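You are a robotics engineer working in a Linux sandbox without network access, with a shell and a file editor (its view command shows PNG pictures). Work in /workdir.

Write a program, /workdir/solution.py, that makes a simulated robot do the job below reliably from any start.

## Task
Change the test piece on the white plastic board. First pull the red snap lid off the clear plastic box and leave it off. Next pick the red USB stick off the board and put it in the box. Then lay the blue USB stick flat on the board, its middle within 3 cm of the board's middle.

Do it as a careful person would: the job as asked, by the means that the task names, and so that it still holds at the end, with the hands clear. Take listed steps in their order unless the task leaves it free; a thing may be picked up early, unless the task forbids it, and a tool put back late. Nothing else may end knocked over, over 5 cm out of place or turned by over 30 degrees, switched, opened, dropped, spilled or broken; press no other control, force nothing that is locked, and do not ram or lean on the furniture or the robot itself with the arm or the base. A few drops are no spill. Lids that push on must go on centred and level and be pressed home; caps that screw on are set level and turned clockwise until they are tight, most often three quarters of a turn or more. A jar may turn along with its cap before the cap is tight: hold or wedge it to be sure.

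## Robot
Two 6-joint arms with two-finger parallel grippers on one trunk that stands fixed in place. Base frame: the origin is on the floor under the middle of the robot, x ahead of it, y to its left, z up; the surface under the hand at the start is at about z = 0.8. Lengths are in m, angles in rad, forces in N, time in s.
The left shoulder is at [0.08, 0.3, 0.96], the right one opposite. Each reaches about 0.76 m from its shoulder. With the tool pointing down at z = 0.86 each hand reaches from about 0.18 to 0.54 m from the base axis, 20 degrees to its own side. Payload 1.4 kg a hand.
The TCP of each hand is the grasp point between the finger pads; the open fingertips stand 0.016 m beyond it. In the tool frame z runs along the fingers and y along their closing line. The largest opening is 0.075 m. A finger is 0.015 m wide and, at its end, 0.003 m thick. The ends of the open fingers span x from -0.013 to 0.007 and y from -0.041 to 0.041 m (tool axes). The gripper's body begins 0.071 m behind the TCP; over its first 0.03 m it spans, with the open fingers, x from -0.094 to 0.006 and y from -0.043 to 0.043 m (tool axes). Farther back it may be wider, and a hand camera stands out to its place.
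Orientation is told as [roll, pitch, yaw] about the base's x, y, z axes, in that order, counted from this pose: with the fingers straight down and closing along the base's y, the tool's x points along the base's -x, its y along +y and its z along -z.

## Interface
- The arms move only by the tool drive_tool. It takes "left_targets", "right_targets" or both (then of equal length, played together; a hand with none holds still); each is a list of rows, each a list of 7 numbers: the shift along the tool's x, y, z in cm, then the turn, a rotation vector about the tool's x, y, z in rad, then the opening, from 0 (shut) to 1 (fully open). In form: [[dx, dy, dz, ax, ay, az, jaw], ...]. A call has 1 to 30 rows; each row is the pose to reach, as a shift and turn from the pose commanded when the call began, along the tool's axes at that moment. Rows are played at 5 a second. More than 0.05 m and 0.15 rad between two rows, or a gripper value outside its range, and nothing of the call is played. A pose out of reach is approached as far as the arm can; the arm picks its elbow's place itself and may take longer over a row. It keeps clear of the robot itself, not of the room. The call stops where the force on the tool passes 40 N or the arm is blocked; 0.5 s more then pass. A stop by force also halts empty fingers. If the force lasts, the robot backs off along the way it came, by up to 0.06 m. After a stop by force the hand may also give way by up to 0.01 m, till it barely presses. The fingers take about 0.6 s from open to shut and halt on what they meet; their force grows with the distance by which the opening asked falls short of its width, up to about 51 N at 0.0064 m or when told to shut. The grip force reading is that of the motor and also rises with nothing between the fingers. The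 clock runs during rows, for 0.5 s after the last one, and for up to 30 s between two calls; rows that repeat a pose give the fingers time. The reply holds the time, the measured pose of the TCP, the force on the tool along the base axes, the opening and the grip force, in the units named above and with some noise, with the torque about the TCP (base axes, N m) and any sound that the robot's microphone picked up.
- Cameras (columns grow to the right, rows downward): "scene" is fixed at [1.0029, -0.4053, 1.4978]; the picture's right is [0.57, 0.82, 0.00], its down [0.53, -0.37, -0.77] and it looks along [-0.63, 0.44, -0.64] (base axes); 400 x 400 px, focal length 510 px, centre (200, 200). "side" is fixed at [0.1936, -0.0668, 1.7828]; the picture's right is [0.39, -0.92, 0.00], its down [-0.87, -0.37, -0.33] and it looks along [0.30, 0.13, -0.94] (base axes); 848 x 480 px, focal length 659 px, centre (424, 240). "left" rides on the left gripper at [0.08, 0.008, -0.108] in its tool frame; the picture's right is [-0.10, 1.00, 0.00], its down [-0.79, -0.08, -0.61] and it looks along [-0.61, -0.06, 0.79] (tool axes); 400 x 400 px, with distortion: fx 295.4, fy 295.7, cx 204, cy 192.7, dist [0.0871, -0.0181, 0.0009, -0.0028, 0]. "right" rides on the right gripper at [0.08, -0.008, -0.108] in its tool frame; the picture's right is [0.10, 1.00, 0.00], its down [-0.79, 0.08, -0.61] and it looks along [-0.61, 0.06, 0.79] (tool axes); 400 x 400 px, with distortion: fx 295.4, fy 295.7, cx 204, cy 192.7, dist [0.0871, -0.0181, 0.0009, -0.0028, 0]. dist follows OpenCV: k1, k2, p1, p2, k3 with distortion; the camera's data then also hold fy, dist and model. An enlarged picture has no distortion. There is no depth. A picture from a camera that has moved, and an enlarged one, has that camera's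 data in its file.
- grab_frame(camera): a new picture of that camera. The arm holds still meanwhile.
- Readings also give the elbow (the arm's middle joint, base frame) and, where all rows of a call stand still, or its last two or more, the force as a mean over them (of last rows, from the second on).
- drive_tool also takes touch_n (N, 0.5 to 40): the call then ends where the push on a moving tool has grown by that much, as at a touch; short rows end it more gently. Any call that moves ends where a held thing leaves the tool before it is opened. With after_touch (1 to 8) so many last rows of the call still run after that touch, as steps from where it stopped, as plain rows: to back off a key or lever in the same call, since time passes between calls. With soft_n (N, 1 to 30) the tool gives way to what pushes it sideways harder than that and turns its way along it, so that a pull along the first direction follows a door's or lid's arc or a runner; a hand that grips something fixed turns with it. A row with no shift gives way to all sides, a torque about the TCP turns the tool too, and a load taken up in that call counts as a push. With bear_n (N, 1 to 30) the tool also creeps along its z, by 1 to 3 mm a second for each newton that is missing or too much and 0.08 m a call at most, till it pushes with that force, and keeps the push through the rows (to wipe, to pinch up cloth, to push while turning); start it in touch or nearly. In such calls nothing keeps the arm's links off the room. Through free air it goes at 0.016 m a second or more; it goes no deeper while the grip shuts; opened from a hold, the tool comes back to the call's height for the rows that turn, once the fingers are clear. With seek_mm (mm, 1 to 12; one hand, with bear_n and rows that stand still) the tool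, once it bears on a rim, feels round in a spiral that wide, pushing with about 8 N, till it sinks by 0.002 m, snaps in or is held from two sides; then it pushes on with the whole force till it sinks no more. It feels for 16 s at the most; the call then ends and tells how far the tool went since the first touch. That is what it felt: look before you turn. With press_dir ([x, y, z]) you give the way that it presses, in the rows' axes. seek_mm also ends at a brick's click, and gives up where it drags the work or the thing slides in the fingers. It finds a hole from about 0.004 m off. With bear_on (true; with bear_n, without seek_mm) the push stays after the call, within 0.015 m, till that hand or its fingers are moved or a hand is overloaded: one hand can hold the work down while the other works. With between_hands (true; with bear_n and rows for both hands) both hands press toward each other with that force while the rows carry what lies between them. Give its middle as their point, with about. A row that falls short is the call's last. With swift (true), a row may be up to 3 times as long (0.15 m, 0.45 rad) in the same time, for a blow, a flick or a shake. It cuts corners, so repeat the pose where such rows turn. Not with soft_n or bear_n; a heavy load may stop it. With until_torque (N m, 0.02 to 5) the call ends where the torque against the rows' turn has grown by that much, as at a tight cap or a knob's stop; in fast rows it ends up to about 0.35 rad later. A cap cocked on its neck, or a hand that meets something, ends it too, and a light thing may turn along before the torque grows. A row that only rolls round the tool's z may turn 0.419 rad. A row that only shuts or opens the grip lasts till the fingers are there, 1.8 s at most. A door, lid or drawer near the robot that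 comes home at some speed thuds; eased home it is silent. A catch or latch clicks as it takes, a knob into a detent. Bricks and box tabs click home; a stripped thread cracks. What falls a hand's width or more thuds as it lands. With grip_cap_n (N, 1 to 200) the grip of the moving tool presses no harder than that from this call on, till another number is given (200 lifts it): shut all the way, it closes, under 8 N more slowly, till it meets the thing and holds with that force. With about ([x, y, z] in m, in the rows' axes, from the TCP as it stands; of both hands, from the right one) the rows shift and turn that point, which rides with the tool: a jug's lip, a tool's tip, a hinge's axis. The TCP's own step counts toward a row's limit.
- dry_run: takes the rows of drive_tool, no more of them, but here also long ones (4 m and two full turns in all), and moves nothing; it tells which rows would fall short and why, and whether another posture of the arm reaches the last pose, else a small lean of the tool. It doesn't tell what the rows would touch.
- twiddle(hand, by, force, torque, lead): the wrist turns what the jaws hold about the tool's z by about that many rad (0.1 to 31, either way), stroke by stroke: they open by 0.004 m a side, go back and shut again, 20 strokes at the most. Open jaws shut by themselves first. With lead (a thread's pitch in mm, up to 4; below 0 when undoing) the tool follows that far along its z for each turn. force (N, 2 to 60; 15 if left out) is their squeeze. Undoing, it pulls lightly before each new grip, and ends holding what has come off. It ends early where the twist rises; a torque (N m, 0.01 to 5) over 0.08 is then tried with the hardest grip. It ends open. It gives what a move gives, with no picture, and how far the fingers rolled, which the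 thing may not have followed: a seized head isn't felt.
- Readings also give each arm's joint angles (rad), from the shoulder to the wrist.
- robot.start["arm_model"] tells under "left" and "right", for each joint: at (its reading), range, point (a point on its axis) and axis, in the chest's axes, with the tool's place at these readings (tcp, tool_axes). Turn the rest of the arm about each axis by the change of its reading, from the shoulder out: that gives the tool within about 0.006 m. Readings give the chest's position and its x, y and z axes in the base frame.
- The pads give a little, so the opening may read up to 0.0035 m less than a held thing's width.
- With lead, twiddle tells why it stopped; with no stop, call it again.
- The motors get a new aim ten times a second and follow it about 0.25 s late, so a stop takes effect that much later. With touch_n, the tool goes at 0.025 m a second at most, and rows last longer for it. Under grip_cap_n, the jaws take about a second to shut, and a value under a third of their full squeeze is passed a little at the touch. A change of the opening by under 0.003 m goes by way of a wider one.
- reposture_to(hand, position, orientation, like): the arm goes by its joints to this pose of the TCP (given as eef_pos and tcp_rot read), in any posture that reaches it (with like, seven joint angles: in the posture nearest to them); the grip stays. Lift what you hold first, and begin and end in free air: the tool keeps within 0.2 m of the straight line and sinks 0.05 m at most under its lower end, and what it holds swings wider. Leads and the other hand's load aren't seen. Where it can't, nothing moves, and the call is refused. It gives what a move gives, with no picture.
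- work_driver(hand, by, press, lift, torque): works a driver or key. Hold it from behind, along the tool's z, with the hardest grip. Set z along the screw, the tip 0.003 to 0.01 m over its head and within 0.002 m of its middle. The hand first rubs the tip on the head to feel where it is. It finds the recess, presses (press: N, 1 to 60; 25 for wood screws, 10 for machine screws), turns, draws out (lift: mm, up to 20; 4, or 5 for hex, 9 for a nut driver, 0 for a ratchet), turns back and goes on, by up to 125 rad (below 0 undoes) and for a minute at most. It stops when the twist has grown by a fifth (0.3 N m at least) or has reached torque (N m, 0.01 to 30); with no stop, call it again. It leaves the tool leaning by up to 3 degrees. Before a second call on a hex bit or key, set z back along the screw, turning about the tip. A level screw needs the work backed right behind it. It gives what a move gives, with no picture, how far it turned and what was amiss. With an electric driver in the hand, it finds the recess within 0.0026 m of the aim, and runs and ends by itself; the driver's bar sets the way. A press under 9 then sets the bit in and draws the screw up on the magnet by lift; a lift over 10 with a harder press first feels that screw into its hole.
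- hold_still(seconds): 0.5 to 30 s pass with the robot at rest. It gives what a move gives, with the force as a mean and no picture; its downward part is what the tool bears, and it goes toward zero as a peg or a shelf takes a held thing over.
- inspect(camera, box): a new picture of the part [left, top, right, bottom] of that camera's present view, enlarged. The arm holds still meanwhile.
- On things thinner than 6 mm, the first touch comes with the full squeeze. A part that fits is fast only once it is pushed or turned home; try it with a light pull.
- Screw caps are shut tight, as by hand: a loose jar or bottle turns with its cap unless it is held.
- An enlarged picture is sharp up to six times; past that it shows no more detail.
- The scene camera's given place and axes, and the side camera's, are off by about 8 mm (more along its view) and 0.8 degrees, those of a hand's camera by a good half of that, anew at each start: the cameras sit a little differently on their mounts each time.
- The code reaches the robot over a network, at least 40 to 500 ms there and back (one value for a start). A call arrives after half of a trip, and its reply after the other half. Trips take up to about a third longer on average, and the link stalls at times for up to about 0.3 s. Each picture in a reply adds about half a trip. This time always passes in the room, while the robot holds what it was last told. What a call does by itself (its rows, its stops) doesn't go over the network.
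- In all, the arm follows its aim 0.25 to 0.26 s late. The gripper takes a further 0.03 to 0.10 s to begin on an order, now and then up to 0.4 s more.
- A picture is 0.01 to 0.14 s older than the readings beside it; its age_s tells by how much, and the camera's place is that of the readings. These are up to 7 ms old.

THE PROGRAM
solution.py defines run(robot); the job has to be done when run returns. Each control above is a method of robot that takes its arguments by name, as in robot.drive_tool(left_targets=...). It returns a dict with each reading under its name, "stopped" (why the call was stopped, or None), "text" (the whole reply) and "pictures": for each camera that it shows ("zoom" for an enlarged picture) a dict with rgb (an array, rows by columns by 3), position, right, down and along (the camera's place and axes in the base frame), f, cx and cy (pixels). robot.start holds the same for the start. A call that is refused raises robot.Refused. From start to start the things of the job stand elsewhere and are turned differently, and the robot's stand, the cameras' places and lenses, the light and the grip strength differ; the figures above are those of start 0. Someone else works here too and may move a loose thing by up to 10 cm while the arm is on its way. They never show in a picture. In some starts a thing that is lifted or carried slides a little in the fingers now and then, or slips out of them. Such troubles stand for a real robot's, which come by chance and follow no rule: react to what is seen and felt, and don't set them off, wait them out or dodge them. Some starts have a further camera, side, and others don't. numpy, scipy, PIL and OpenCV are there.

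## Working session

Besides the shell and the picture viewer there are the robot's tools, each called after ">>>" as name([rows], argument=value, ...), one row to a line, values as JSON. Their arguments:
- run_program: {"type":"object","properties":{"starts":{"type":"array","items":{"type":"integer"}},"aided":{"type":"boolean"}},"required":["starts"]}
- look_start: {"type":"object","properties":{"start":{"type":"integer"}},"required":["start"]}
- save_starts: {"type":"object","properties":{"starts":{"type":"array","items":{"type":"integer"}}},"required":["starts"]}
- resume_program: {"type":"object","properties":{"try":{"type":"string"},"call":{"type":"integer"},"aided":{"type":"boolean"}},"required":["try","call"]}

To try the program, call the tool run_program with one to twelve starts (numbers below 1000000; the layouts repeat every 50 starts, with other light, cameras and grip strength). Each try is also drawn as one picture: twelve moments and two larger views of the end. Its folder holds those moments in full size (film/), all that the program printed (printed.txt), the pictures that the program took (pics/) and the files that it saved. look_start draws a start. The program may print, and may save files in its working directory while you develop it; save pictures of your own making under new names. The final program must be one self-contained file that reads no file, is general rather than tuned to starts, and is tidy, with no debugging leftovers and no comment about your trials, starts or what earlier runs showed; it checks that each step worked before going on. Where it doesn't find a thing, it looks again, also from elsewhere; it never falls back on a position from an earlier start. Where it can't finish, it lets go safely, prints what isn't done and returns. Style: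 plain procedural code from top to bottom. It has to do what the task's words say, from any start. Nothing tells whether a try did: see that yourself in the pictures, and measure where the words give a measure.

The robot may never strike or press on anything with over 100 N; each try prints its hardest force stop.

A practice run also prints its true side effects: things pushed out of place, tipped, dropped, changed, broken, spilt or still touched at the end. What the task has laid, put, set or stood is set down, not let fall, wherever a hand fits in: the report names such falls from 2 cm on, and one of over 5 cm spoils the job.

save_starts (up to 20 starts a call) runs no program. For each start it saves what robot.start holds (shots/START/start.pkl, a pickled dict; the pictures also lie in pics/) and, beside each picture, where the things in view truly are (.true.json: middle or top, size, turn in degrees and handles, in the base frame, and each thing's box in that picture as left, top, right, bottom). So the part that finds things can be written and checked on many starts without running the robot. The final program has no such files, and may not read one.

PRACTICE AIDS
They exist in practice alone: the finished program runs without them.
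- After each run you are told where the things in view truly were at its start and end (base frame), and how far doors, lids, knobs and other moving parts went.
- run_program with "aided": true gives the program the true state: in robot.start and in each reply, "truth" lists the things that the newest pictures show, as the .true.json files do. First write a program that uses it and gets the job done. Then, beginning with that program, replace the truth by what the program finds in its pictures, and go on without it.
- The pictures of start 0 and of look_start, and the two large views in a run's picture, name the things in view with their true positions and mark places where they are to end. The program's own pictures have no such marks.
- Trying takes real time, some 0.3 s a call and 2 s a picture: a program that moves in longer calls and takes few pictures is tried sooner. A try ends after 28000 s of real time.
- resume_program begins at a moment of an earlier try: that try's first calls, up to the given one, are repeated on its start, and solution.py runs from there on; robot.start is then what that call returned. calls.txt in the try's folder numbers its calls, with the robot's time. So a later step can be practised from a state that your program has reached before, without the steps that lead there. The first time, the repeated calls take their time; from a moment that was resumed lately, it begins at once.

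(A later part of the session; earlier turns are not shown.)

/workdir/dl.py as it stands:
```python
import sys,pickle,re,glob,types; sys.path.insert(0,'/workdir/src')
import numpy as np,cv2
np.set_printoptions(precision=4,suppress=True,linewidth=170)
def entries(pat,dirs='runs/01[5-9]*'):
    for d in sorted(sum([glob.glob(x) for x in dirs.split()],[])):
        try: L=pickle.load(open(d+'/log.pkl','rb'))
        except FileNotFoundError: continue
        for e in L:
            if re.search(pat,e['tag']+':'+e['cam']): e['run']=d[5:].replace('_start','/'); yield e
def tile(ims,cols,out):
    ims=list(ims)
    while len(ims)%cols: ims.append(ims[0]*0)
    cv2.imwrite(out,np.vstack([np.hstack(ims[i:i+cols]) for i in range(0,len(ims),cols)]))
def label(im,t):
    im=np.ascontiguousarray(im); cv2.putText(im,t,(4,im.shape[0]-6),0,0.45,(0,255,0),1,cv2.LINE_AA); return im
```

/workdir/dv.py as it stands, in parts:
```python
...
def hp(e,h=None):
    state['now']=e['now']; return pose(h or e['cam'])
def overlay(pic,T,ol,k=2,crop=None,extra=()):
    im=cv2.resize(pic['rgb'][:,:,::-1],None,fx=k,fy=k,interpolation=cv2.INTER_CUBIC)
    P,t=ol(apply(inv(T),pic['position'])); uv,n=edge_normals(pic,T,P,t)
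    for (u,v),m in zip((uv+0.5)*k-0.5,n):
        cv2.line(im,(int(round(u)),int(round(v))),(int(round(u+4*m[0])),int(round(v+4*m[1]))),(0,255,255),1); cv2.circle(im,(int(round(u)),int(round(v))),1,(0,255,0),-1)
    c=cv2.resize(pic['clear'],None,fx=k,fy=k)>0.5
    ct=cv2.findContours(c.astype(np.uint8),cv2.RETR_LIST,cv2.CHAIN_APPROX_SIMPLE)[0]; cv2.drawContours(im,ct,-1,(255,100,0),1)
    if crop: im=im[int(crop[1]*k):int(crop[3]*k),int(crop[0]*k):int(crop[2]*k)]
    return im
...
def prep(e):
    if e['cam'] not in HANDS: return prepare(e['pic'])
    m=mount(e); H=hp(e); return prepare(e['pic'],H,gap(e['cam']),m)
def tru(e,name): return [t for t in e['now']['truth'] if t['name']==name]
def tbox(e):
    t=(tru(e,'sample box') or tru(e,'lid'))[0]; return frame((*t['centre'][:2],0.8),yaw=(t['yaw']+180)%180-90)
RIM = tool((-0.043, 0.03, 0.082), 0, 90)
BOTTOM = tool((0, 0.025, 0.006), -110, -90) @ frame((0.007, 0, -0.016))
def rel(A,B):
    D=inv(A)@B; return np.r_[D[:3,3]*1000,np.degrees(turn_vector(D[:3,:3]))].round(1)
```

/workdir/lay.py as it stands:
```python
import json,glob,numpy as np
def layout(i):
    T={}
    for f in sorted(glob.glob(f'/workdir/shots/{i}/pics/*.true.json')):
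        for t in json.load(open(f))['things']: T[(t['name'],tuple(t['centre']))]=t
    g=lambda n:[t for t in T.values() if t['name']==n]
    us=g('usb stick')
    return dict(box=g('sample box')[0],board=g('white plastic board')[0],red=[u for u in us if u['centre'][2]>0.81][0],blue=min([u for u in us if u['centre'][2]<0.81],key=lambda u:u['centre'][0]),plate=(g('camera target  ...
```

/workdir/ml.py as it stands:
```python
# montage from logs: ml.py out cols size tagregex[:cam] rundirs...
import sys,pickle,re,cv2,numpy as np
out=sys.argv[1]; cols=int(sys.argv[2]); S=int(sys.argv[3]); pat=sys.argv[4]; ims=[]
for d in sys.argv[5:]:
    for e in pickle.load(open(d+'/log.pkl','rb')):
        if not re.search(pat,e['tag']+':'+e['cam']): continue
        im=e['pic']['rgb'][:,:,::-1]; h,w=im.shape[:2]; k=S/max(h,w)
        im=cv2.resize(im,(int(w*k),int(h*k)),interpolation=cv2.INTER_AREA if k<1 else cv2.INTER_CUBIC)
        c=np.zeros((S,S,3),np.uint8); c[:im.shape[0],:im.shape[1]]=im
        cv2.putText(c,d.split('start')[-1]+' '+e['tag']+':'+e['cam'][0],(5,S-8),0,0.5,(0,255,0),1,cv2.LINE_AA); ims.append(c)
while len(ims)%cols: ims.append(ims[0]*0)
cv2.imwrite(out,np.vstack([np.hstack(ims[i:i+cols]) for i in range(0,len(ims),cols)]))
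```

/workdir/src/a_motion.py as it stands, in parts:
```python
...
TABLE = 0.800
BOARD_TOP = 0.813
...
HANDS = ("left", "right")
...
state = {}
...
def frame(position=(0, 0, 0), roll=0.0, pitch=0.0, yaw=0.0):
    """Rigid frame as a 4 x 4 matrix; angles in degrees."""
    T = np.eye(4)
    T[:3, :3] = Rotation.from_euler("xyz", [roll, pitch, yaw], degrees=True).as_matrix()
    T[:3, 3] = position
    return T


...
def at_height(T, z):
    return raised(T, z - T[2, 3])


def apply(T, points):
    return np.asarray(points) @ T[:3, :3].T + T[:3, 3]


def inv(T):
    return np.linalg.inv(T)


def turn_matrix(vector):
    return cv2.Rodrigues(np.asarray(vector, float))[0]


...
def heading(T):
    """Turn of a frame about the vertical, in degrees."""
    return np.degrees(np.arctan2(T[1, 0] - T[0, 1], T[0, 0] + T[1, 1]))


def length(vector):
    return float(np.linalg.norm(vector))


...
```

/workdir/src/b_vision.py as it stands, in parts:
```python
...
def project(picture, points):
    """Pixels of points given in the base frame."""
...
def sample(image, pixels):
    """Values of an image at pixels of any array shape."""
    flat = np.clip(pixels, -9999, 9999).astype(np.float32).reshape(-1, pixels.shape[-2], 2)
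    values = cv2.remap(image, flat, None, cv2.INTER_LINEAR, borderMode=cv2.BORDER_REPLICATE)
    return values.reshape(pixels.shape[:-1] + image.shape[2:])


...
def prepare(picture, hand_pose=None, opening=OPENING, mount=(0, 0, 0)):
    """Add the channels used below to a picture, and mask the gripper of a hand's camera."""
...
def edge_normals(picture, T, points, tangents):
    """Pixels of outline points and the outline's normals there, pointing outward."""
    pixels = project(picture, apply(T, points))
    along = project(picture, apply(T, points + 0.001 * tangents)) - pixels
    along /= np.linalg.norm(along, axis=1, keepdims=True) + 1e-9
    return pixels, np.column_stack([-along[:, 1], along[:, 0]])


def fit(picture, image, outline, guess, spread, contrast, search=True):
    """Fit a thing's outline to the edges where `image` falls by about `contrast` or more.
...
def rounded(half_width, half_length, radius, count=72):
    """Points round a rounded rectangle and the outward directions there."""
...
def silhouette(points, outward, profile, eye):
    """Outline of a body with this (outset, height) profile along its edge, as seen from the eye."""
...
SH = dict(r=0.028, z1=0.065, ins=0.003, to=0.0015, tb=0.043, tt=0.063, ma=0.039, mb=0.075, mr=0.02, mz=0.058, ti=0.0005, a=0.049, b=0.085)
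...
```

View /workdir/v/a.png

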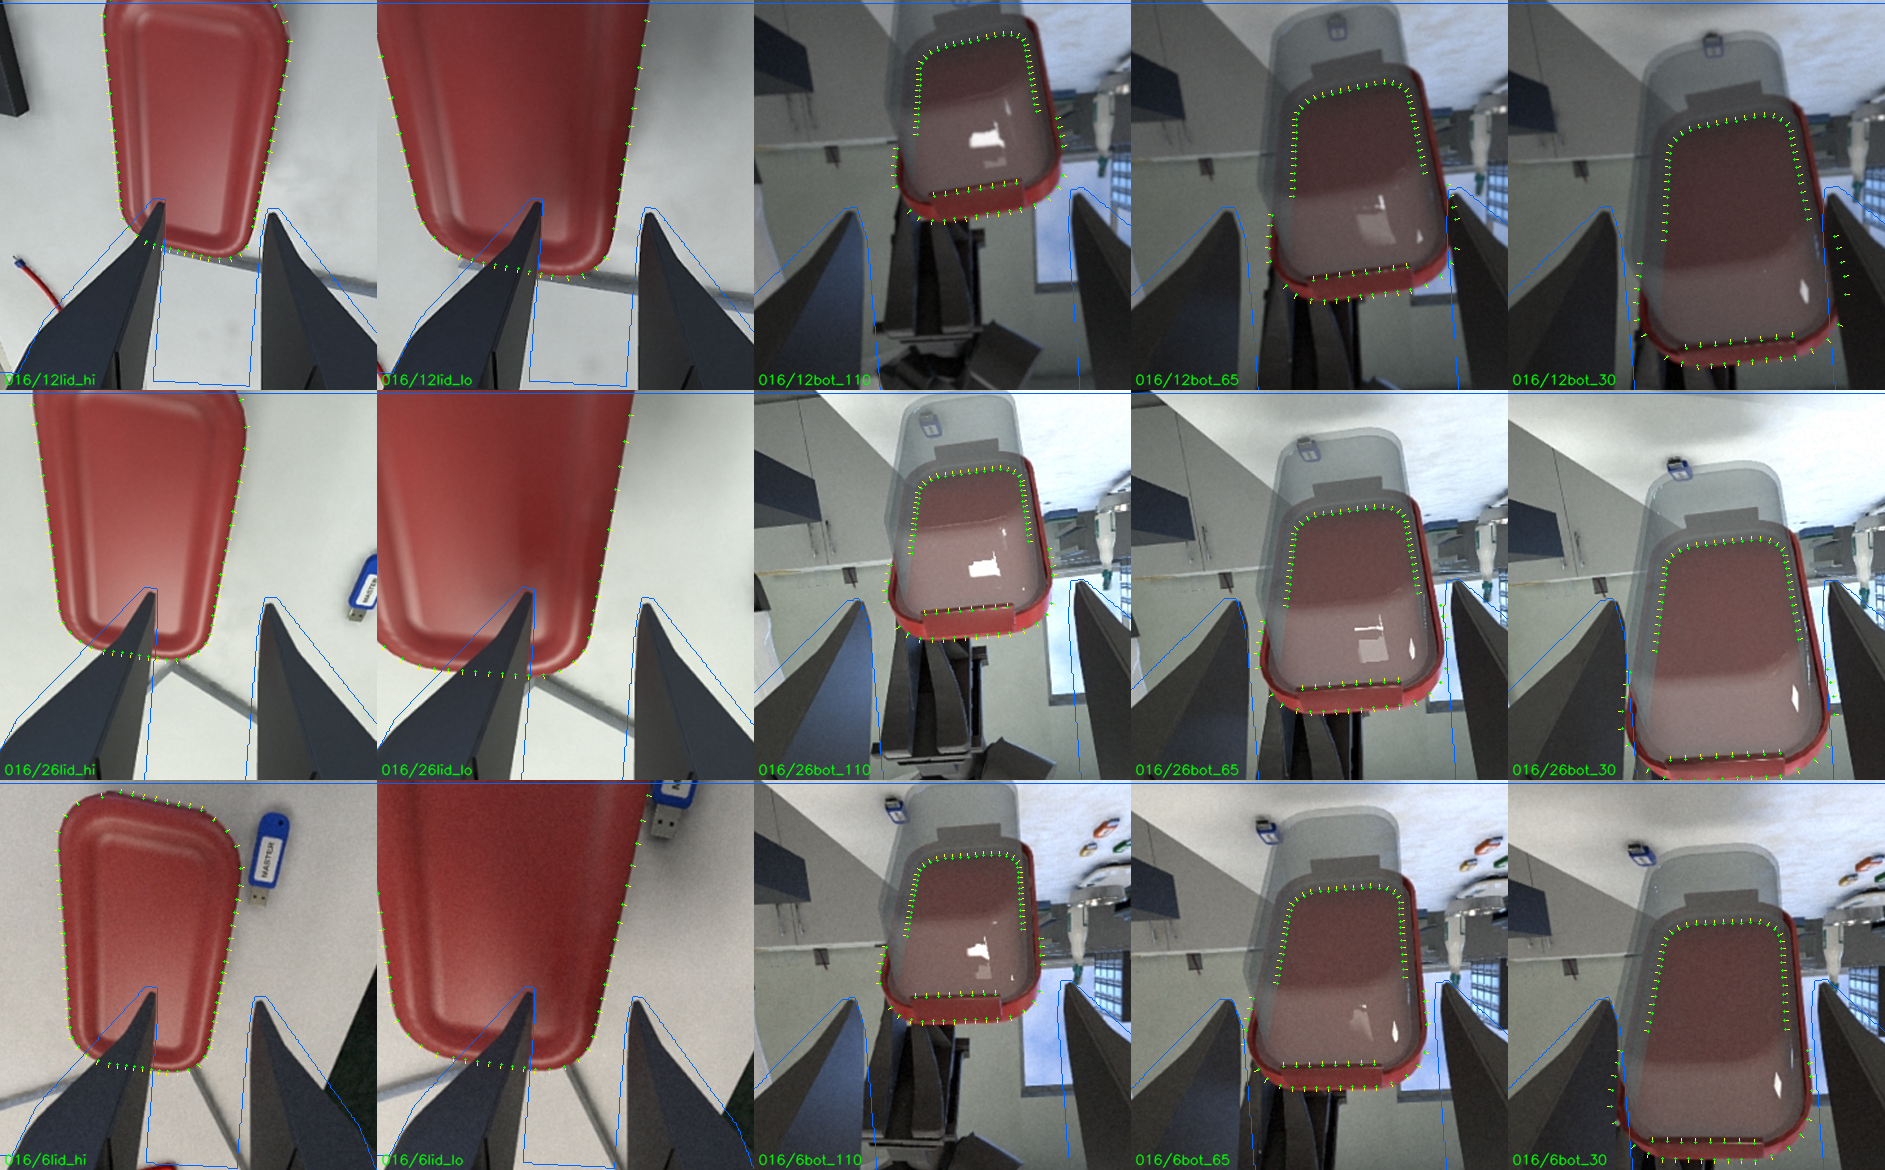

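```bash
cd /workdir; cat > t.py <<'E'
from dv import *
from scipy.sparse import lil_matrix
D=[]
for e in entries('^(lid_hi|lid_lo|bot_110|bot_65|bot_30|overview0:right)'):
    pic=prep(e)
    if 'bot' not in e['tag']:
        if not (tru(e,'sample box') or tru(e,'lid')): continue
        G=tbox(e); ol=lid_outline; c=0.25
    else: G=hp(e,'right')@inv(RIM); ol=underside_outline; c=0.12
    T,q=fit(pic,pic['red'],ol,G,[.008,.008,.008,.05,.05,.06],c)
    if q>0.7: D.append([e,pic,ol,T,c,G])
print(len(D))
K=['r','z1','ins','to','tb','tt','ma','mb','mr','mz','ti','b']; x0=np.array([SH[k] for k in K])
for rnd in range(3):
    O=[]
    for d in D:
        e,pic,ol,T,c,G=d; d[3],q=fit(pic,pic['red'],ol,T,[.008,.008,.008,.05,.05,.06],c,False)
        px,n,f,w,P=state['dbg']; O.append(((px+f[:,None]*n)[w>0.5],n[w>0.5]))
    def res(x):
        SH.update(zip(K,x[:len(K)])); out=[(x[:len(K)]-x0)/0.002]
        for i,(d,(o,on)) in enumerate(zip(D,O)):
            c=x[len(K)+6*i:len(K)+6*i+6]; T=frame(c[:3]); T[:3,:3]=turn_matrix(c[3:]); T=d[3]@T
            px,n=edge_normals(d[1],T,*d[2](apply(inv(T),d[1]['position'])))
            j=(((o[:,None]-px)**2).sum(2)+400*(1-on@n.T)).argmin(1); out.append(((o-px[j])*n[j]).sum(1))
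        return np.concatenate(out)
    x=np.r_[[SH[k] for k in K],np.zeros(6*len(D))]; S=lil_matrix((len(res(x)),len(x))); S[:,:len(K)]=1; a=len(K)
    for i,(o,_) in enumerate(O): S[a:a+len(o),len(K)+6*i:len(K)+6*i+6]=1; a+=len(o)
    r=least_squares(res,x,jac_sparsity=S,loss='cauchy',f_scale=0.7,x_scale='jac',max_nfev=25); res(r.x)
    print({k:round(float(SH[k]),4) for k in K},np.median(abs(r.fun)),np.median(abs(res(x)))); res(r.x)
for e in entries('^(bot_110|bot_65|bot_30|bot_0|bot_shut)'):
    pic=prep(e); G=hp(e,'right')@inv(RIM)
    T,q=fit(pic,pic['red'],underside_outline,G,[.008,.008,.008,.05,.05,.06],0.12)
    print(e['run'],e['tag'],'box vs right',rel(G,T),round(q,2),'left vs box',rel(T@frame((0,0.025,0.006)),hp(e,'left')@inv(BOTTOM)@frame((0,0.025,0.006))))
E
time python t.py
```

```text
41
{'r': 0.0284, 'z1': 0.0653, 'ins': 0.0025, 'to': 0.0013, 'tb': 0.0415, 'tt': 0.065, 'ma': 0.0392, 'mb': 0.0753, 'mr': 0.0205, 'mz': 0.0578, 'ti': 0.0, 'b': 0.085} 0.24412862057416743 0.28122486048109985
{'r': 0.0286, 'z1': 0.0654, 'ins': 0.0024, 'to': 0.0009, 'tb': 0.041, 'tt': 0.0653, 'ma': 0.0393, 'mb': 0.0754, 'mr': 0.0206, 'mz': 0.0578, 'ti': -0.0002, 'b': 0.0851} 0.23372521603989083 0.2534358935724511
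{'r': 0.0289, 'z1': 0.0656, 'ins': 0.0024, 'to': 0.0007, 'tb': 0.0408, 'tt': 0.0655, 'ma': 0.0395, 'mb': 0.0754, 'mr': 0.0208, 'mz': 0.0578, 'ti': -0.0004, 'b': 0.0851} 0.2268934397085739 0.24679326480867864
015/17 bot_110 box vs right [-11.3  -4.6   5.9  -1.4   2.7  -3. ] 0.96 left vs box [ -1.1 112.    0.6   0.8  -3.2   2.6]
015/17 bot_65 box vs right [-10.4  -5.1   7.7  -1.6   2.6  -2.6] 0.96 left vs box [ 1.2 66.  -5.2  1.8 -2.1  2.6]
015/17 bot_30 box vs right [-9.9 -5.2  7.8 -2.2  2.2 -2.6] 0.95 left vs box [ 2.9 33.4 -3.6  2.4 -2.2  2.7]
015/17 bot_0 box vs right [-9.3 -3.1  8.2 -1.2  2.6 -2.9] 1.0 left vs box [ 2.1  1.4 -8.   1.3 -2.3  2.8]
015/17 bot_shut box vs right [-8.4 -2.3  8.7 -0.7  1.9 -2.7] 1.0 left vs box [ 1.3  0.4 -9.   0.8 -1.6  2.6]
016/12 bot_110 box vs right [-10.1  -7.2   2.1  -1.1   7.1  -0.7] 0.87 left vs box [  1.5 114.9  -1.6   0.1  -7.2   0.1]
016/12 bot_65 box vs right [-10.5  -6.4   3.   -0.9   7.2  -0.4] 0.95 left vs box [ 2.7 66.9 -6.4  0.7 -7.   0.1]
016/12 bot_30 box vs right [-10.2  -6.1   2.8  -1.2   6.7  -0.4] 0.89 left vs box [ 3.  32.3 -6.4  0.7 -6.2  0. ]
016/12 bot_0 box vs right [-9.  -7.4  3.6 -1.7  5.5 -0.2] 0.98 left vs box [ 1.2  7.5 -7.9  2.3 -5.  -0.1]
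016/12 bot_shut box vs right [-8.5 -6.5  4.  -1.4  5.3 -0.4] 0.95 left vs box [ 0.7  6.3 -8.7  2.1 -4.8  0.1]
016/26 bot_110 box vs right [ 1.3 -3.5 13.9 -4.7  2.7  1.5] 0.96 left vs box [  6.4 105.   -5.7   5.2  -2.3  -1.1]
016/26 bot_65 box vs right [-0.9 -3.7 12.8 -4.9  2.8  1.1] 0.93 left vs box [ 4.2 59.3 -9.1  5.4 -2.3 -1.5]
016/26 bot_30 box vs right [-1.  -3.9 11.9 -5.7  2.5  0.7] 0.93 left vs box [ 5.  27.  -9.2  6.3 -2.1 -0.8]
016/26 bot_0 box vs right [-1.  -6.4 14.1 -5.5  2.   0.7] 1.0 left vs box [  3.7  16.8 -13.8   7.4  -0.9   0.5]
016/26 bot_shut box vs right [ 2.1 -6.8 14.6 -7.   0.4  1.3] 1.0 left vs box [-13.7  17.8 -24.3  10.3   3.7  -0.5]
016/3 bot_110 box vs right [ 4.8 -8.5  6.9 -2.2 -1.1 -2. ] 0.94 left vs box [ -6.  111.   -5.    2.    1.3   1.6]
016/3 bot_65 box vs right [ 5.2 -9.1  6.2 -2.1 -1.2 -2. ] 0.93 left vs box [-3.9 69.5 -3.9  1.9  1.2  2.2]
016/3 bot_30 box vs right [ 6.6 -8.4  4.7 -2.3 -1.6 -2.1] 0.95 left vs box [-5.3 31.8 -2.4  2.1  1.2  1.8]
016/3 bot_0 box vs right [ 6.3 -6.1  4.4 -1.3 -1.8 -1.7] 1.0 left vs box [-0.5  3.5 -6.3  1.2  1.7  1.8]
016/3 bot_shut box vs right [ 5.6 -5.6  4.6 -0.8 -1.2 -1.8] 1.0 left vs box [-0.1  2.7 -7.2  0.6  1.2  1.8]
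016/35 bot_110 box vs right [-6.4 -2.6  6.9 -0.6  4.2  1.2] 0.9 left vs box [  0.1 116.3  -5.1  -0.4  -4.5  -2. ]
016/35 bot_65 box vs right [-6.8 -1.8  6.3 -1.   4.3  1.3] 0.92 left vs box [ 1.1 70.6 -6.8  1.3 -4.2 -1. ]
016/35 bot_30 box vs right [-7.  -0.9  7.4 -1.4  3.6  1.3] 0.89 left vs box [ 0.5 33.7 -7.3  0.9 -3.6 -1.4]
016/35 bot_0 box vs right [-7.6 -1.  10.1 -0.6  3.   1.7] 0.98 left vs box [ -0.4   7.8 -12.9   0.7  -2.5  -1.9]
016/35 bot_shut box vs right [-7.3 -1.   8.8 -1.4  2.9  1.6] 1.0 left vs box [ -1.5   7.  -10.6   1.4  -2.5  -1.9]
016/6 bot_110 box vs right [ 0.9 -4.4  5.2 -2.9  1.3  3.8] 0.96 left vs box [ 10.9 109.1  -7.3   3.1  -1.2  -3.8]
016/6 bot_65 box vs right [-0.9 -3.7  3.7 -3.   2.   4. ] 0.9 left vs box [10.4 65.  -6.8  2.8 -1.8 -3.9]
016/6 bot_30 box vs right [-0.6 -3.3  2.  -3.6  0.9  4.3] 0.95 left vs box [ 8.6 29.7 -7.8  3.4 -0.9 -4.2]
016/6 bot_0 box vs right [ 1.5 -5.3  3.8 -3.7  0.1  3.5] 0.96 left vs box [  4.2  13.6 -12.    4.8   0.5  -2.9]
016/6 bot_shut box vs right [ 4.5 -1.7  8.1 -2.9 -2.5  3.3] 0.97 left vs box [ -9.6   7.3 -26.9   5.3   5.4  -3.3]
016/8 bot_110 box vs right [-14.3   0.9  17.6  -5.    4.9  -1.3] 0.96 left vs box [  2.7 106.4  -7.7   4.   -4.3   0.8]
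016/8 bot_65 box vs right [-16.8   0.7  14.   -4.7   5.   -1.7] 0.93 left vs box [  7.2  62.1 -10.2   4.8  -4.6   2.2]
016/8 bot_30 box vs right [-17.3   0.9  11.2  -5.1   4.6  -2. ] 0.95 left vs box [ 6.6 27.  -9.1  5.  -4.2  2.3]
016/8 bot_0 box vs right [-13.4   2.7  12.9  -3.6   2.2  -2.3] 1.0 left vs box [  1.9  -0.4 -16.9   3.7  -1.8   2.1]
016/8 bot_shut box vs right [-13.3   3.9  13.   -3.3   2.1  -2.5] 1.0 left vs box [  1.3  -2.7 -17.1   3.3  -1.7   2.1]
real	1m17.514s
user	1m17.042s
sys	0m0.604s
```

```bash
cd /workdir; grep -h "^bottom l" runs/016*/printed.txt | cut -c1-130; sed -i "s/^SH = dict.*/SH = dict(r=0.029, z1=0.0655, ins=0.0024, to=0.0007, tb=0.041, tt=0.0655, ma=0.0395, mb=0.0754, mr=0.021, mz=0.058, ti=-0.0004, a=0.049, b=0.085)/" src/b_vision.py; grep -n "" runs/016_start26/calls.txt | sed -n '30,52p' | cut -c1-90
cat > t.py <<'E'
from dv import *
ims=[]
for e in entries('^(bot_30|bot_shut)','runs/016_start8 runs/016_start3 runs/015_start17'):
    pic=prep(e); G=hp(e,'right')@inv(RIM)
    T,q=fit(pic,pic['red'],underside_outline,G,[.008,.008,.008,.05,.05,.06],0.12)
    def ol(eye):
        p,o=rounded(0.036,0.072,0.021); return silhouette(p,o,[(0,0.0)],eye)
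    ims.append(label(overlay(pic,T,ol,2.4,(90,20,330,330)),e['run']+e['tag']))
tile(ims[0::2]+ims[1::2],3,'v/a.png')
E
python t.py
```

```text
bottom l t=75.2 p=[0.4158, 0.0199, 0.9202] rot=[ -0.6 -64.6 -89.6] F=[1.2, 1.1, 2.7] gap=0.0724 stop=None
bottom l t=70.5 p=[0.4212, 0.0181, 0.9141] rot=[ -3.5 -64.  -85.9] F=[0.3, 2.8, 1.7] gap=0.0 stop=None
bottom l t=74.3 p=[0.4281, 0.0181, 0.9197] rot=[ -0.2 -65.  -89.7] F=[-1.7, 1.3, 0.0] gap=0.0726 stop=None
bottom l t=59.7 p=[0.4136, 0.0218, 0.9264] rot=[ -0.7 -64.9 -89.4] F=[-1.9, 1.8, 1.7] gap=0.0715 stop=None
bottom l t=64.3 p=[0.4218, 0.024, 0.9089] rot=[ -4.1 -64.  -85.8] F=[-1.5, 1.9, 0.9] gap=0.0 stop=None
bottom l t=66.8 p=[0.4122, 0.0172, 0.9196] rot=[ -1.  -65.3 -89.6] F=[0.8, 0.7, 1.9] gap=0.0714 stop=None
30:30 39.6 s grab_frame
31:31 41.1 s drive_tool
32:32 41.5 s grab_frame
33:33 43.8 s drive_tool
34:34 44.0 s grab_frame
35:35 48.3 s drive_tool
36:36 49.1 s drive_tool
37:37 49.3 s grab_frame
38:38 49.5 s grab_frame
39:39 49.8 s grab_frame
40:40 54.5 s drive_tool
41:41 54.7 s grab_frame
42:42 56.9 s drive_tool
43:43 57.7 s drive_tool
44:44 58.6 s drive_tool
45:45 58.7 s grab_frame
46:46 60.6 s drive_tool
47:47 61.5 s drive_tool
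48:48 62.4 s drive_tool
49:49 62.6 s grab_frame
50:50 64.5 s drive_tool
51:51 65.3 s drive_tool
52:52 66.2 s drive_tool
```

View /workdir/v/a.png

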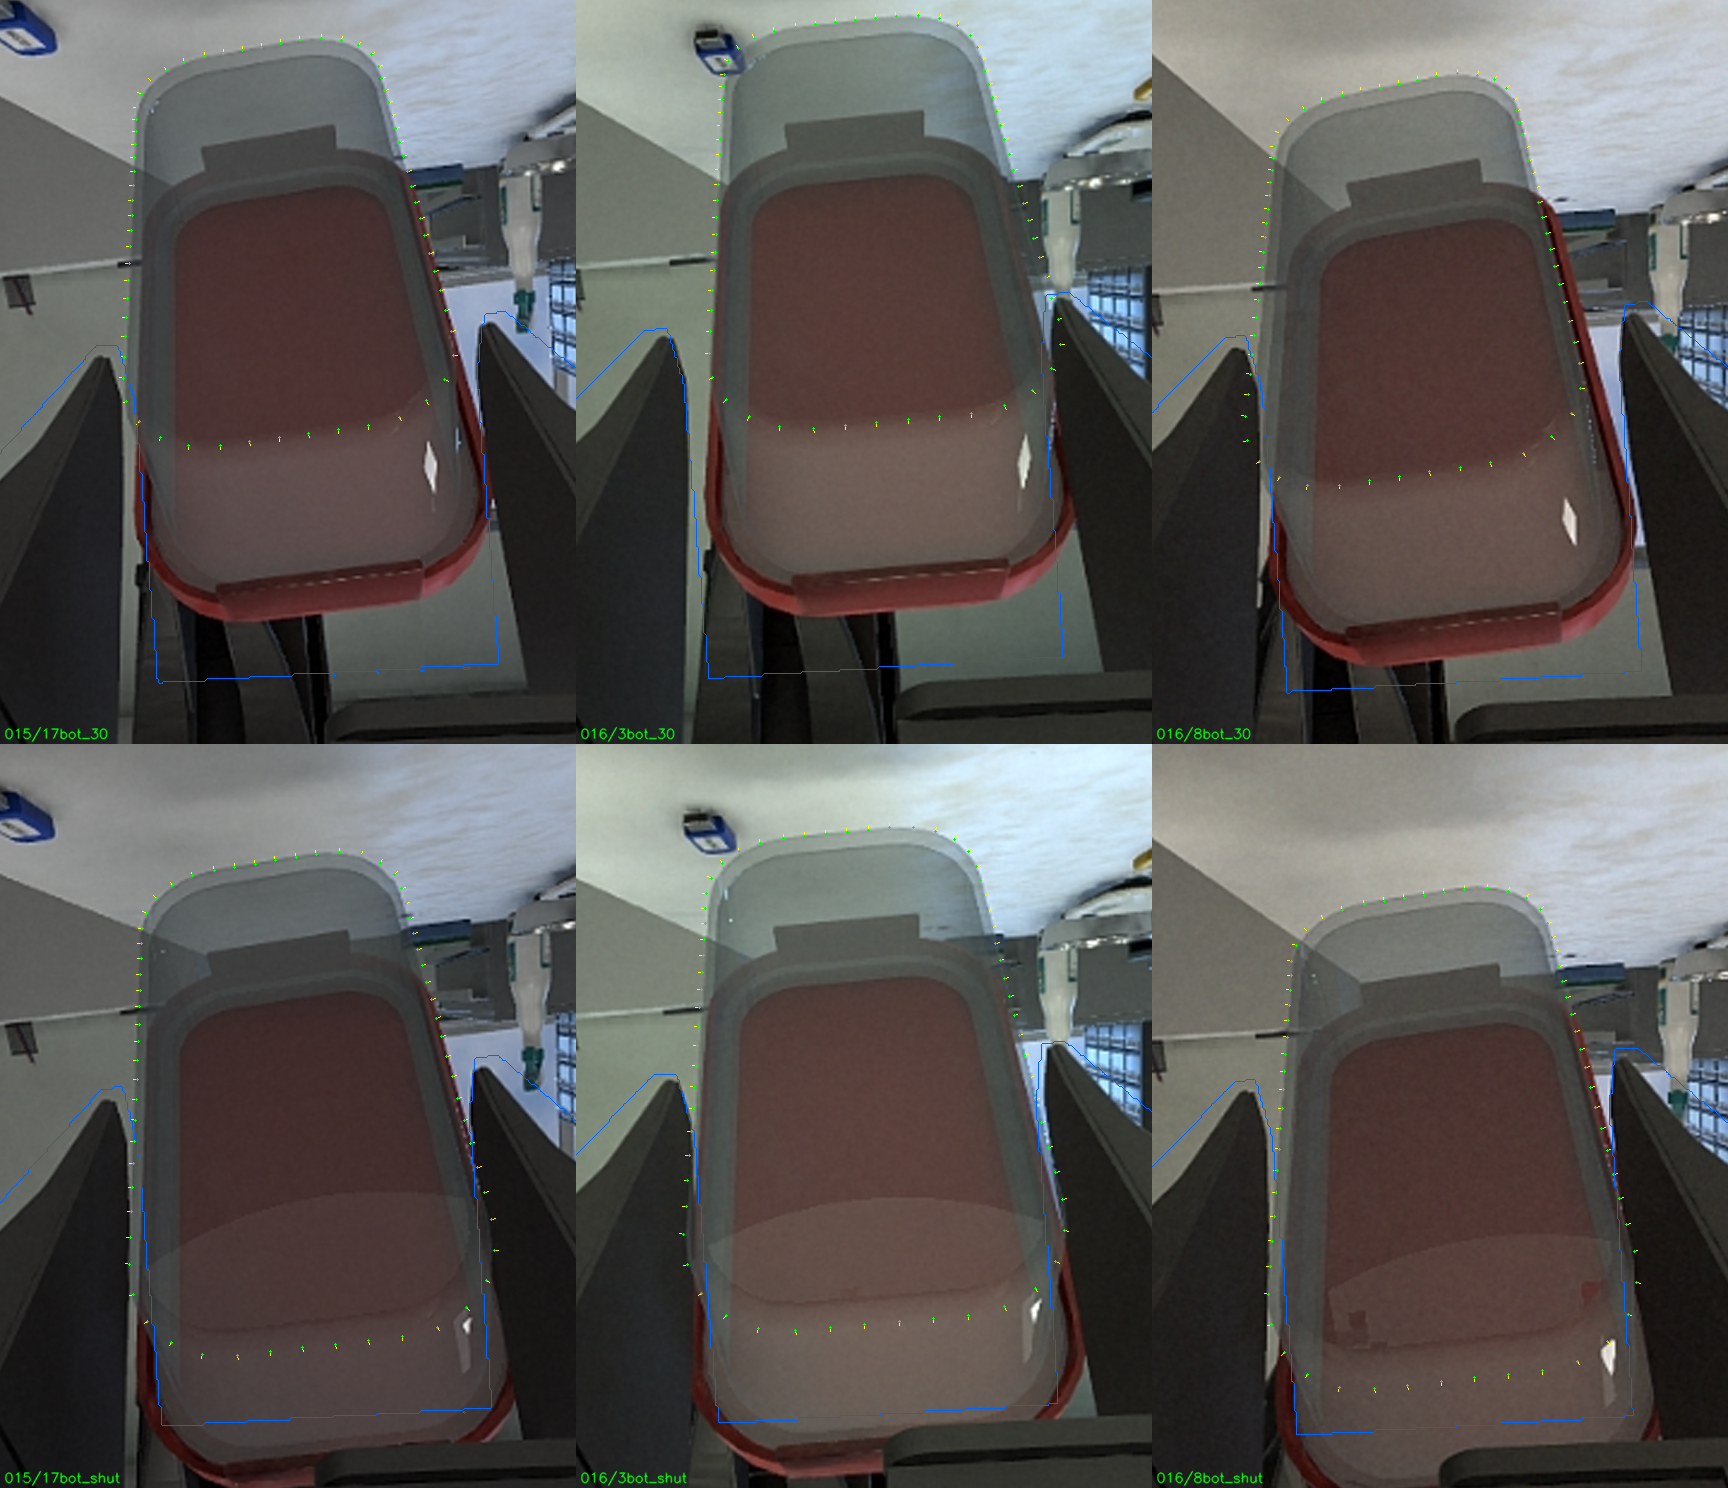

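```bash
cd /workdir; cat > t.py <<'E'
from dv import *
last={}
for e in entries('^(red|survey2|survey3|blueput)','runs/016_start3 runs/016_start12'):
    s=[(t['name'][:3],t['centre'][:2],t['yaw']) for t in e['now']['truth'] if (t['name']=='usb stick' and 0.81<t['centre'][2]<0.83) or t['name']=='sample box']
    if e['cam'] in HANDS: print(e['run'],e['tag'],e['now']['time'],hp(e)[:3,3].round(3),s)
E
python t.py | grep -v redR; python ml.py v/a.png 6 290 '^(red_(hi|lo|down)|redput_(hi|lo|after)|blueput_(hi|lo|after)|box_left|overview:left)' runs/016_start{3,12}
```

```text
016/12 red_hi 225.2 [0.378 0.022 0.935] [('sam', [0.576, -0.177], -90.0), ('usb', [0.38, 0.023], 180.0)]
016/12 red_mid 229.7 [0.379 0.022 0.888] [('sam', [0.576, -0.177], -90.0), ('usb', [0.443, 0.028], 179.0)]
016/12 red_lo 232.9 [0.38  0.023 0.853] [('sam', [0.576, -0.177], -90.0), ('usb', [0.443, 0.028], 179.0)]
016/12 red_down 240.0 [0.38  0.024 0.832] [('sam', [0.576, -0.177], -90.0), ('usb', [0.443, 0.028], 179.0)]
016/12 red_held 246.1 [0.378 0.02  0.921] [('sam', [0.576, -0.177], -90.0), ('usb', [0.443, 0.028], 179.0)]
016/12 redput_hi 251.0 [ 0.575 -0.172  0.932] [('sam', [0.576, -0.177], -90.0), ('usb', [0.443, 0.028], 179.0)]
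016/12 redput_lo 255.3 [ 0.574 -0.171  0.891] [('sam', [0.576, -0.177], -90.0), ('usb', [0.443, 0.028], 179.0)]
016/12 redput_after 274.8 [ 0.573 -0.172  0.945] [('sam', [0.568, -0.175], -91.0), ('usb', [0.443, 0.028], 179.0)]
016/12 blueput_hi 311.4 [0.49  0.127 0.933] [('sam', [0.568, -0.175], -91.0), ('usb', [0.443, 0.028], 179.0)]
016/12 blueput_lo 315.0 [0.485 0.131 0.859] [('sam', [0.568, -0.175], -91.0), ('usb', [0.443, 0.028], 179.0)]
016/12 blueput_after 328.4 [0.486 0.128 0.916] [('sam', [0.568, -0.175], -91.0), ('usb', [0.443, 0.028], 179.0), ('usb', [0.489, 0.131], -150.0)]
016/3 red_hi 216.1 [0.342 0.041 0.93 ] [('sam', [0.476, -0.17], -88.0), ('usb', [0.342, 0.041], -178.0)]
016/3 red_mid 219.3 [0.342 0.041 0.888] [('sam', [0.476, -0.17], -88.0), ('usb', [0.342, 0.041], -178.0)]
016/3 red_lo 221.6 [0.342 0.041 0.856] [('sam', [0.476, -0.17], -88.0), ('usb', [0.342, 0.041], -178.0)]
016/3 red_down 228.5 [0.343 0.042 0.847] [('sam', [0.476, -0.17], -88.0), ('usb', [0.343, 0.042], -178.0)]
016/3 red_held 234.1 [0.34  0.037 0.919] [('sam', [0.476, -0.17], -88.0), ('usb', [0.345, 0.027], -179.0)]
016/3 redput_hi 238.7 [ 0.471 -0.172  0.93 ] [('sam', [0.535, -0.171], -88.0), ('usb', [0.345, 0.027], -179.0)]
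016/3 redput_lo 241.2 [ 0.476 -0.171  0.895] [('sam', [0.535, -0.171], -88.0), ('usb', [0.345, 0.027], -179.0)]
016/3 redput_after 259.5 [ 0.467 -0.17   0.932] [('sam', [0.55, -0.169], -83.0), ('usb', [0.345, 0.027], -179.0)]
016/3 blueput_hi 296.1 [0.431 0.168 0.932] [('sam', [0.55, -0.169], -83.0), ('usb', [0.345, 0.027], -179.0)]
016/3 blueput_lo 298.8 [0.427 0.169 0.861] [('sam', [0.55, -0.169], -83.0), ('usb', [0.345, 0.027], -179.0)]
016/3 blueput_after 311.0 [0.429 0.17  0.928] [('sam', [0.55, -0.169], -83.0), ('usb', [0.345, 0.027], -179.0), ('usb', [0.443, 0.152], -148.0)]
```

View /workdir/v/a.png

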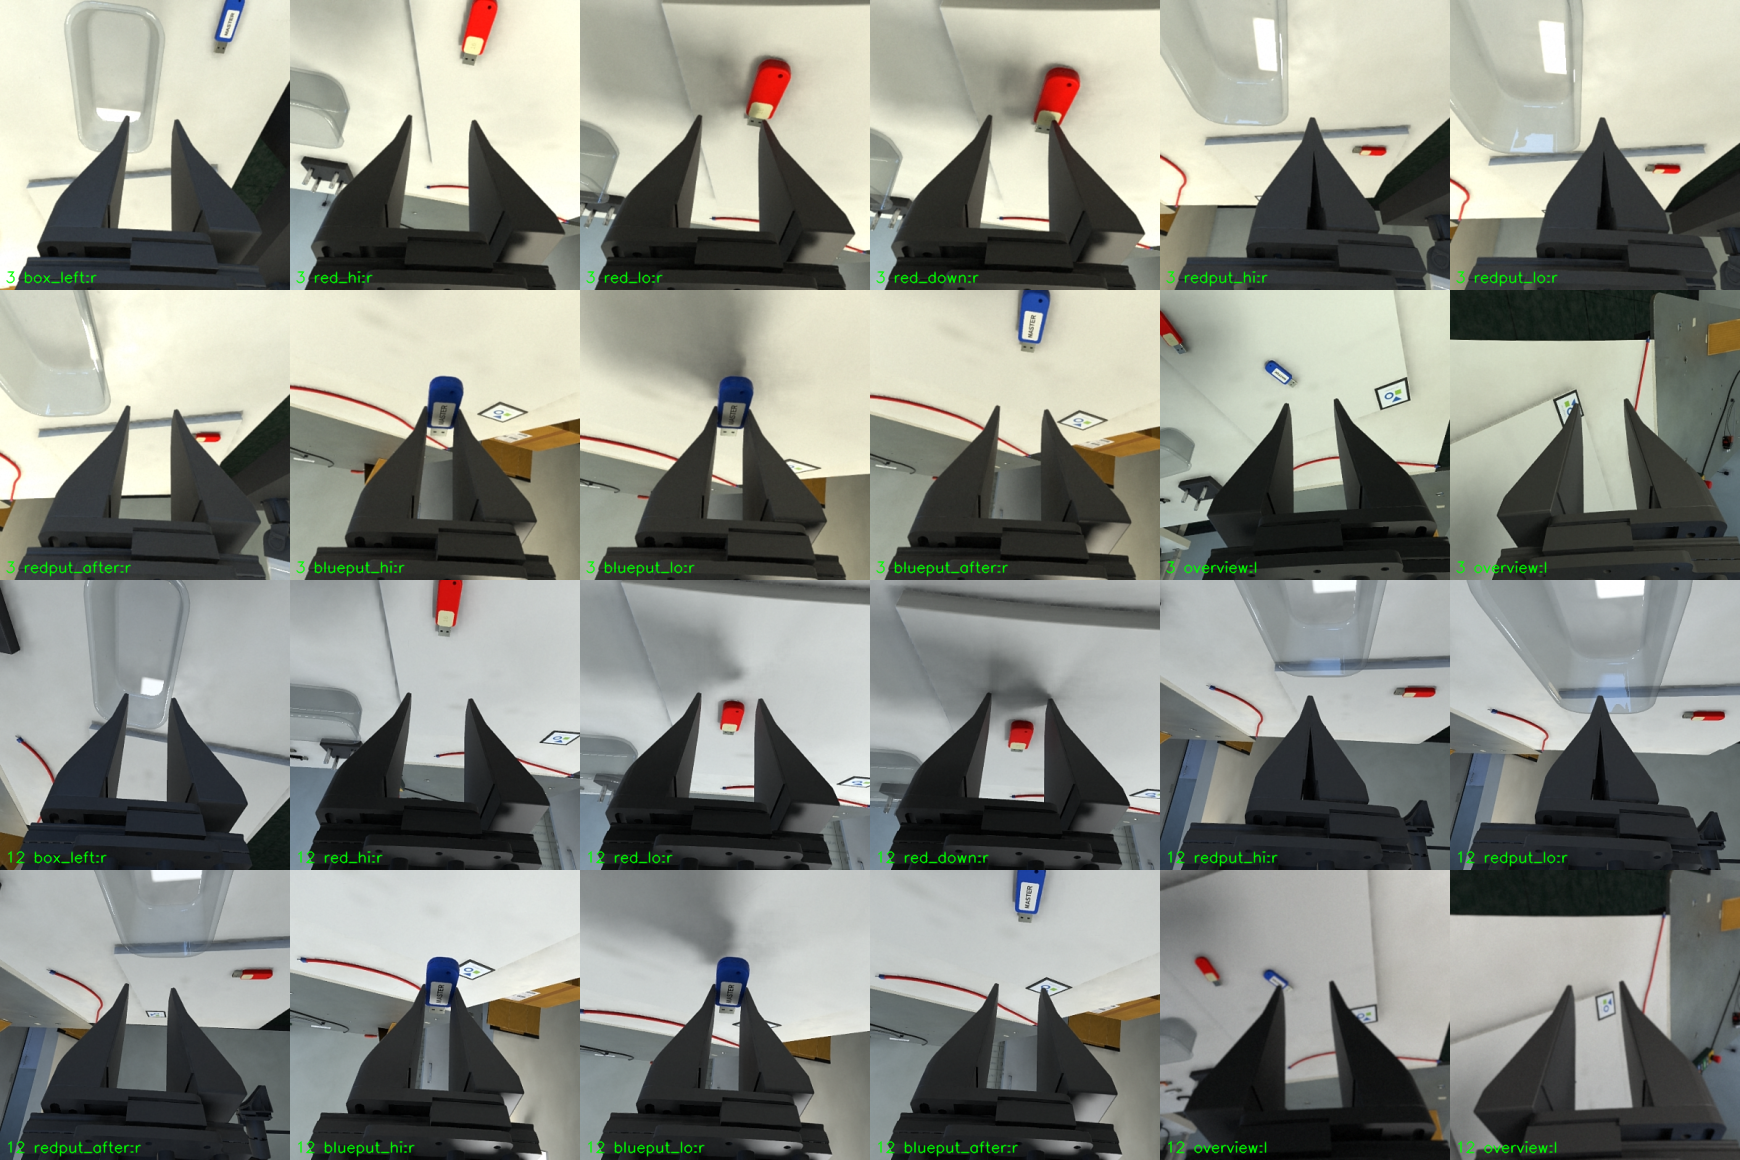

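```bash
cd /workdir; cat >> src/b_vision.py <<'E'


ST = dict(a=0.01, b=0.0215, r=0.005, h=0.007, lo=0.002)


def stick_outline(eye):
    """The coloured body of a USB stick; its frame lies under the body's middle, y along it."""
    return silhouette(*rounded(ST['a'], ST['b'], ST['r'], 36), [(0, ST['lo']), (0, ST['h'])], eye)


def open_box_outline(eye):
    return silhouette(*rounded(0.045, 0.081, 0.026), [(0, 0.060), (-0.009, 0.0)], eye)


# ---------------------------------------------------------------- finding things

def top_view(picture, place, half, cell):
    """Pixels of a level square grid about the frame `place`; rows run along its y, columns along its x."""
    ticks = np.arange(-half, half + cell / 2, cell)
    x, y = np.meshgrid(ticks, ticks)
    return project(picture, apply(place, np.dstack([x, y, 0 * x])))


def patches(picture, colour, z, cell, core):
    """Patches of a colour, seen as if they lay at height z: (frame with y along it, width, length)."""
    place, half = frame((0.42, -0.04, z)), 0.6
    pixels = top_view(picture, place, half, cell)
    mask = (picture[colour] > 0.3) & (picture["clear"] > 0) & (picture["light"] > -2.0)
    if colour == "red":
        mask &= picture["hue"] < 0.25 + 0.15 * picture["red"]
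    mask = (sample(mask.astype(np.float32), pixels) > 0.5).astype(np.uint8)
    mask[:, :int((0.12 - place[0, 3] + half) / cell)] = 0
    disc = cv2.getStructuringElement(cv2.MORPH_ELLIPSE, (int(core / cell) | 1,) * 2)
    mask = cv2.morphologyEx(mask, cv2.MORPH_CLOSE, disc)
    found = []
    for contour in cv2.findContours(mask, cv2.RETR_EXTERNAL, cv2.CHAIN_APPROX_SIMPLE)[0]:
        (u, v), (width, long), angle = cv2.minAreaRect(contour)
        if width > long:
            width, long, angle = long, width, angle + 90
        if cv2.contourArea(contour) > 0.45 * width * long:
            spot = apply(place, (u * cell - half, v * cell - half, 0))
            found.append((frame(spot, yaw=(angle + 90) % 180 - 90), width * cell, long * cell))
    return found


def doubt(picture, shift, turn):
    """Spread for a fit: a hand's camera also sees the table at a slightly wrong height and tilt."""
    return [shift, shift, 0.007, 0.05, 0.05, turn] if picture.get("dist") is not None else [shift, shift, 0, 0, 0, turn]


def find_lids(picture, base=TABLE):
    """(quality, box frame) for each lid in a picture whose box stands at height `base`."""
    found = []
    for place, width, long in patches(picture, "red", base + 0.06, 0.002, 0.004):
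        if 0.05 < width < 0.15 and 0.08 < long < 0.24:
            whole = long > 0.15
            for yaw in (0,) if whole else (0, 90):
                guess = at_height(place, base) @ frame(yaw=yaw)
                T, quality = fit(picture, picture["red"], lid_outline, guess,
                                 doubt(picture, 0.008 if whole else 0.02, 0.12 if whole else 0.25), 0.25)
                found.append((quality, T if abs(heading(T)) <= 90 else T @ frame(yaw=180)))
    return found


def find_sticks(picture, colour, base):
    """(quality, frame) for each USB stick of that colour lying at height `base`; y points to its plug."""
    found = []
    for place, width, long in patches(picture, colour, base + 0.005, 0.001, 0.009):
        if 0.012 < width < 0.038 and 0.026 < long < 0.068:
            spread = np.multiply(doubt(picture, 0.004, 0.15), [1, 1, 1, 0.3, 0.3, 1])
            T, quality = fit(picture, picture[colour], stick_outline, at_height(place, base), spread, 0.2)
            ends = [sample(picture["light"], top_view(picture, T @ frame((0, end * 0.029, 0.005)), 0.005, 0.001))
                    for end in (1, -1)]
            plug = [end.std() - 0.3 * end.mean() for end in ends]
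            found.append((quality, T if plug[0] > plug[1] else T @ frame(yaw=180)))
    return found
E
cat > t.py <<'E'
from dv import *
from lay import layout
import time
t0=time.time(); R={}
for i in range(60):
    s=pickle.load(open(f'shots/{i}/start.pkl','rb')); L=layout(i)
    for cam in ('scene','side'):
        pic=prepare(s['pictures'][cam])
        for name,F in (('box',find_lids(pic)),('red',find_sticks(pic,'red',BOARD_TOP)),('blue',find_sticks(pic,'blue',TABLE))):
            c=np.array(L[name]['centre'][:2]); hit=None
            for q,T in F:
                p=T[:2,3]+(0.007*T[:2,1] if name!='box' else 0)
                if length(p-c)<0.05:
                    if hit is None or q>hit[0]: hit=(q,*(1000*(p-c)),(heading(T)+90-L[name]['yaw']+90)%360-90)
                elif q>0.3: print('FALSE',i,cam,name,round(q,2),T[:2,3].round(2))
            R.setdefault((cam,name),[]).append(hit or (0,0,0,0))
for k,A in R.items():
    A=np.array(A); ok=A[:,0]>0.6
    print(k,ok.sum(),'err',A[ok,1:3].mean(0).round(1),A[ok,1:3].std(0).round(1),'max',np.hypot(*A[ok,1:3].T).max().round(0),'yaw',((A[ok,3]+90)%180-90).std().round(1),'flip',(A[ok,3]>90).sum(),'miss',[(int(i),round(float(A[i,0]),2)) for i in np.where(~ok)[0]], np.percentile(A[ok,0],[5,50]).round(2))
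print(time.time()-t0)
E
python t.py
```

```text
FALSE 33 side red 0.39 [ 0.48 -0.3 ]
FALSE 40 scene red 0.98 [0.26 0.16]
FALSE 49 side red 0.43 [ 0.47 -0.32]
FALSE 56 scene red 0.68 [ 0.49 -0.23]
FALSE 59 side red 0.55 [ 0.44 -0.33]
('scene', 'box') 57 err [-3.9 -1.8] [ 9.9 11.8] max 37.0 yaw 0.7 flip 57 miss [(5, 0.47), (47, 0.45), (56, 0.48)] [0.66 0.9 ]
('scene', 'red') 57 err [-1.  -2.7] [13.6 12.6] max 38.0 yaw 2.8 flip 24 miss [(3, 0.0), (40, 0.0), (56, 0.57)] [0.72 0.89]
('scene', 'blue') 18 err [ 3.9 -4.1] [12.5 16.3] max 39.0 yaw 3.1 flip 16 miss [(0, 0.0), (3, 0.0), (5, 0.0), (6, 0.0), (7, 0.0), (8, 0.0), (9, 0.0), (10, 0.0), (11, 0.0), (12, 0.0), (13, 0.0), (14, 0.0), (15, 0.0), (16, 0.0), (18, 0.0), (19, 0.0), (20, 0.0), (22, 0.0), (24, 0.48), (25, 0.0), (28, 0.0), (30, 0.0), (31, 0.0), (32, 0.0), (33, 0.0), (35, 0.0), (36, 0.0), (38, 0.0), (39, 0.0), (40, 0.0), (41, 0.0), (43, 0.0), (45, 0.0), (46, 0.0), (49, 0.0), (50, 0.0), (51, 0.0), (52, 0.0), (53, 0.0), (56, 0.0), (57, 0.0), (59, 0.0)] [0.79 0.86]
('side', 'box') 59 err [ 0.5 -0.8] [6.3 6.6] max 16.0 yaw 0.6 flip 59 miss [(29, 0.52)] [0.65 0.85]
('side', 'red') 60 err [-1.5 -1.9] [9.5 8. ] max 28.0 yaw 1.3 flip 29 miss [] [0.82 0.91]
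('side', 'blue') 26 err [-0.8  0.3] [6.3 7. ] max 18.0 yaw 0.7 flip 26 miss [(1, 0.0), (3, 0.0), (8, 0.0), (10, 0.0), (11, 0.0), (12, 0.0), (14, 0.0), (15, 0.0), (16, 0.0), (18, 0.0), (19, 0.0), (20, 0.0), (21, 0.0), (23, 0.0), (24, 0.0), (26, 0.0), (28, 0.0), (29, 0.0), (31, 0.0), (32, 0.0), (33, 0.0), (35, 0.0), (36, 0.0), (37, 0.0), (38, 0.0), (39, 0.0), (40, 0.0), (43, 0.0), (45, 0.0), (46, 0.0), (50, 0.0), (56, 0.0), (57, 0.0), (59, 0.0)] [1. 1.]
57.93698287010193
```

```bash
cd /workdir; cat > t.py <<'E'
from dv import *
from lay import layout
ims=[]
def crop(pic,T):
    px=top_view(pic,T,0.045,0.0005); return sample(pic['rgb'],px)[:,:,::-1]
for i in range(0,10):
    s=pickle.load(open(f'shots/{i}/start.pkl','rb')); L=layout(i)
    for cam in ('scene','side'):
        pic=prepare(s['pictures'][cam])
        for n in ('blue','red'):
            ims.append(label(crop(pic,frame(np.add(L[n]['centre'],(0,0,0.004)),yaw=L[n]['yaw']-90)),f'{i}{cam}'))
ims=ims[0::4]+ims[1::4]+ims[2::4]+ims[3::4]
for e in entries('^(red|redR|blue)_(hi|mid|lo)','runs/016_start8 runs/016_start35 runs/016_start12'):
    pic=prep(e); c='red' if 'red' in e['tag'] else 'blue'; F=find_sticks(pic,c,BOARD_TOP if c=='red' else TABLE)
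    if F:
        q,T=max(F,key=lambda f:f[0]); im=crop(pic,T@frame((0,0,0.007))).copy(); cv2.rectangle(im,(70,47),(110,133),(0,255,0),1); ims.append(label(im,f"{e['tag']} {q:.2f}"))
    else: ims.append(label(cv2.resize(pic['rgb'][:,:,::-1],(181,181)),e['tag']))
tile(ims,10,'v/a.png')
E
python t.py
```

```text
(no output)
```

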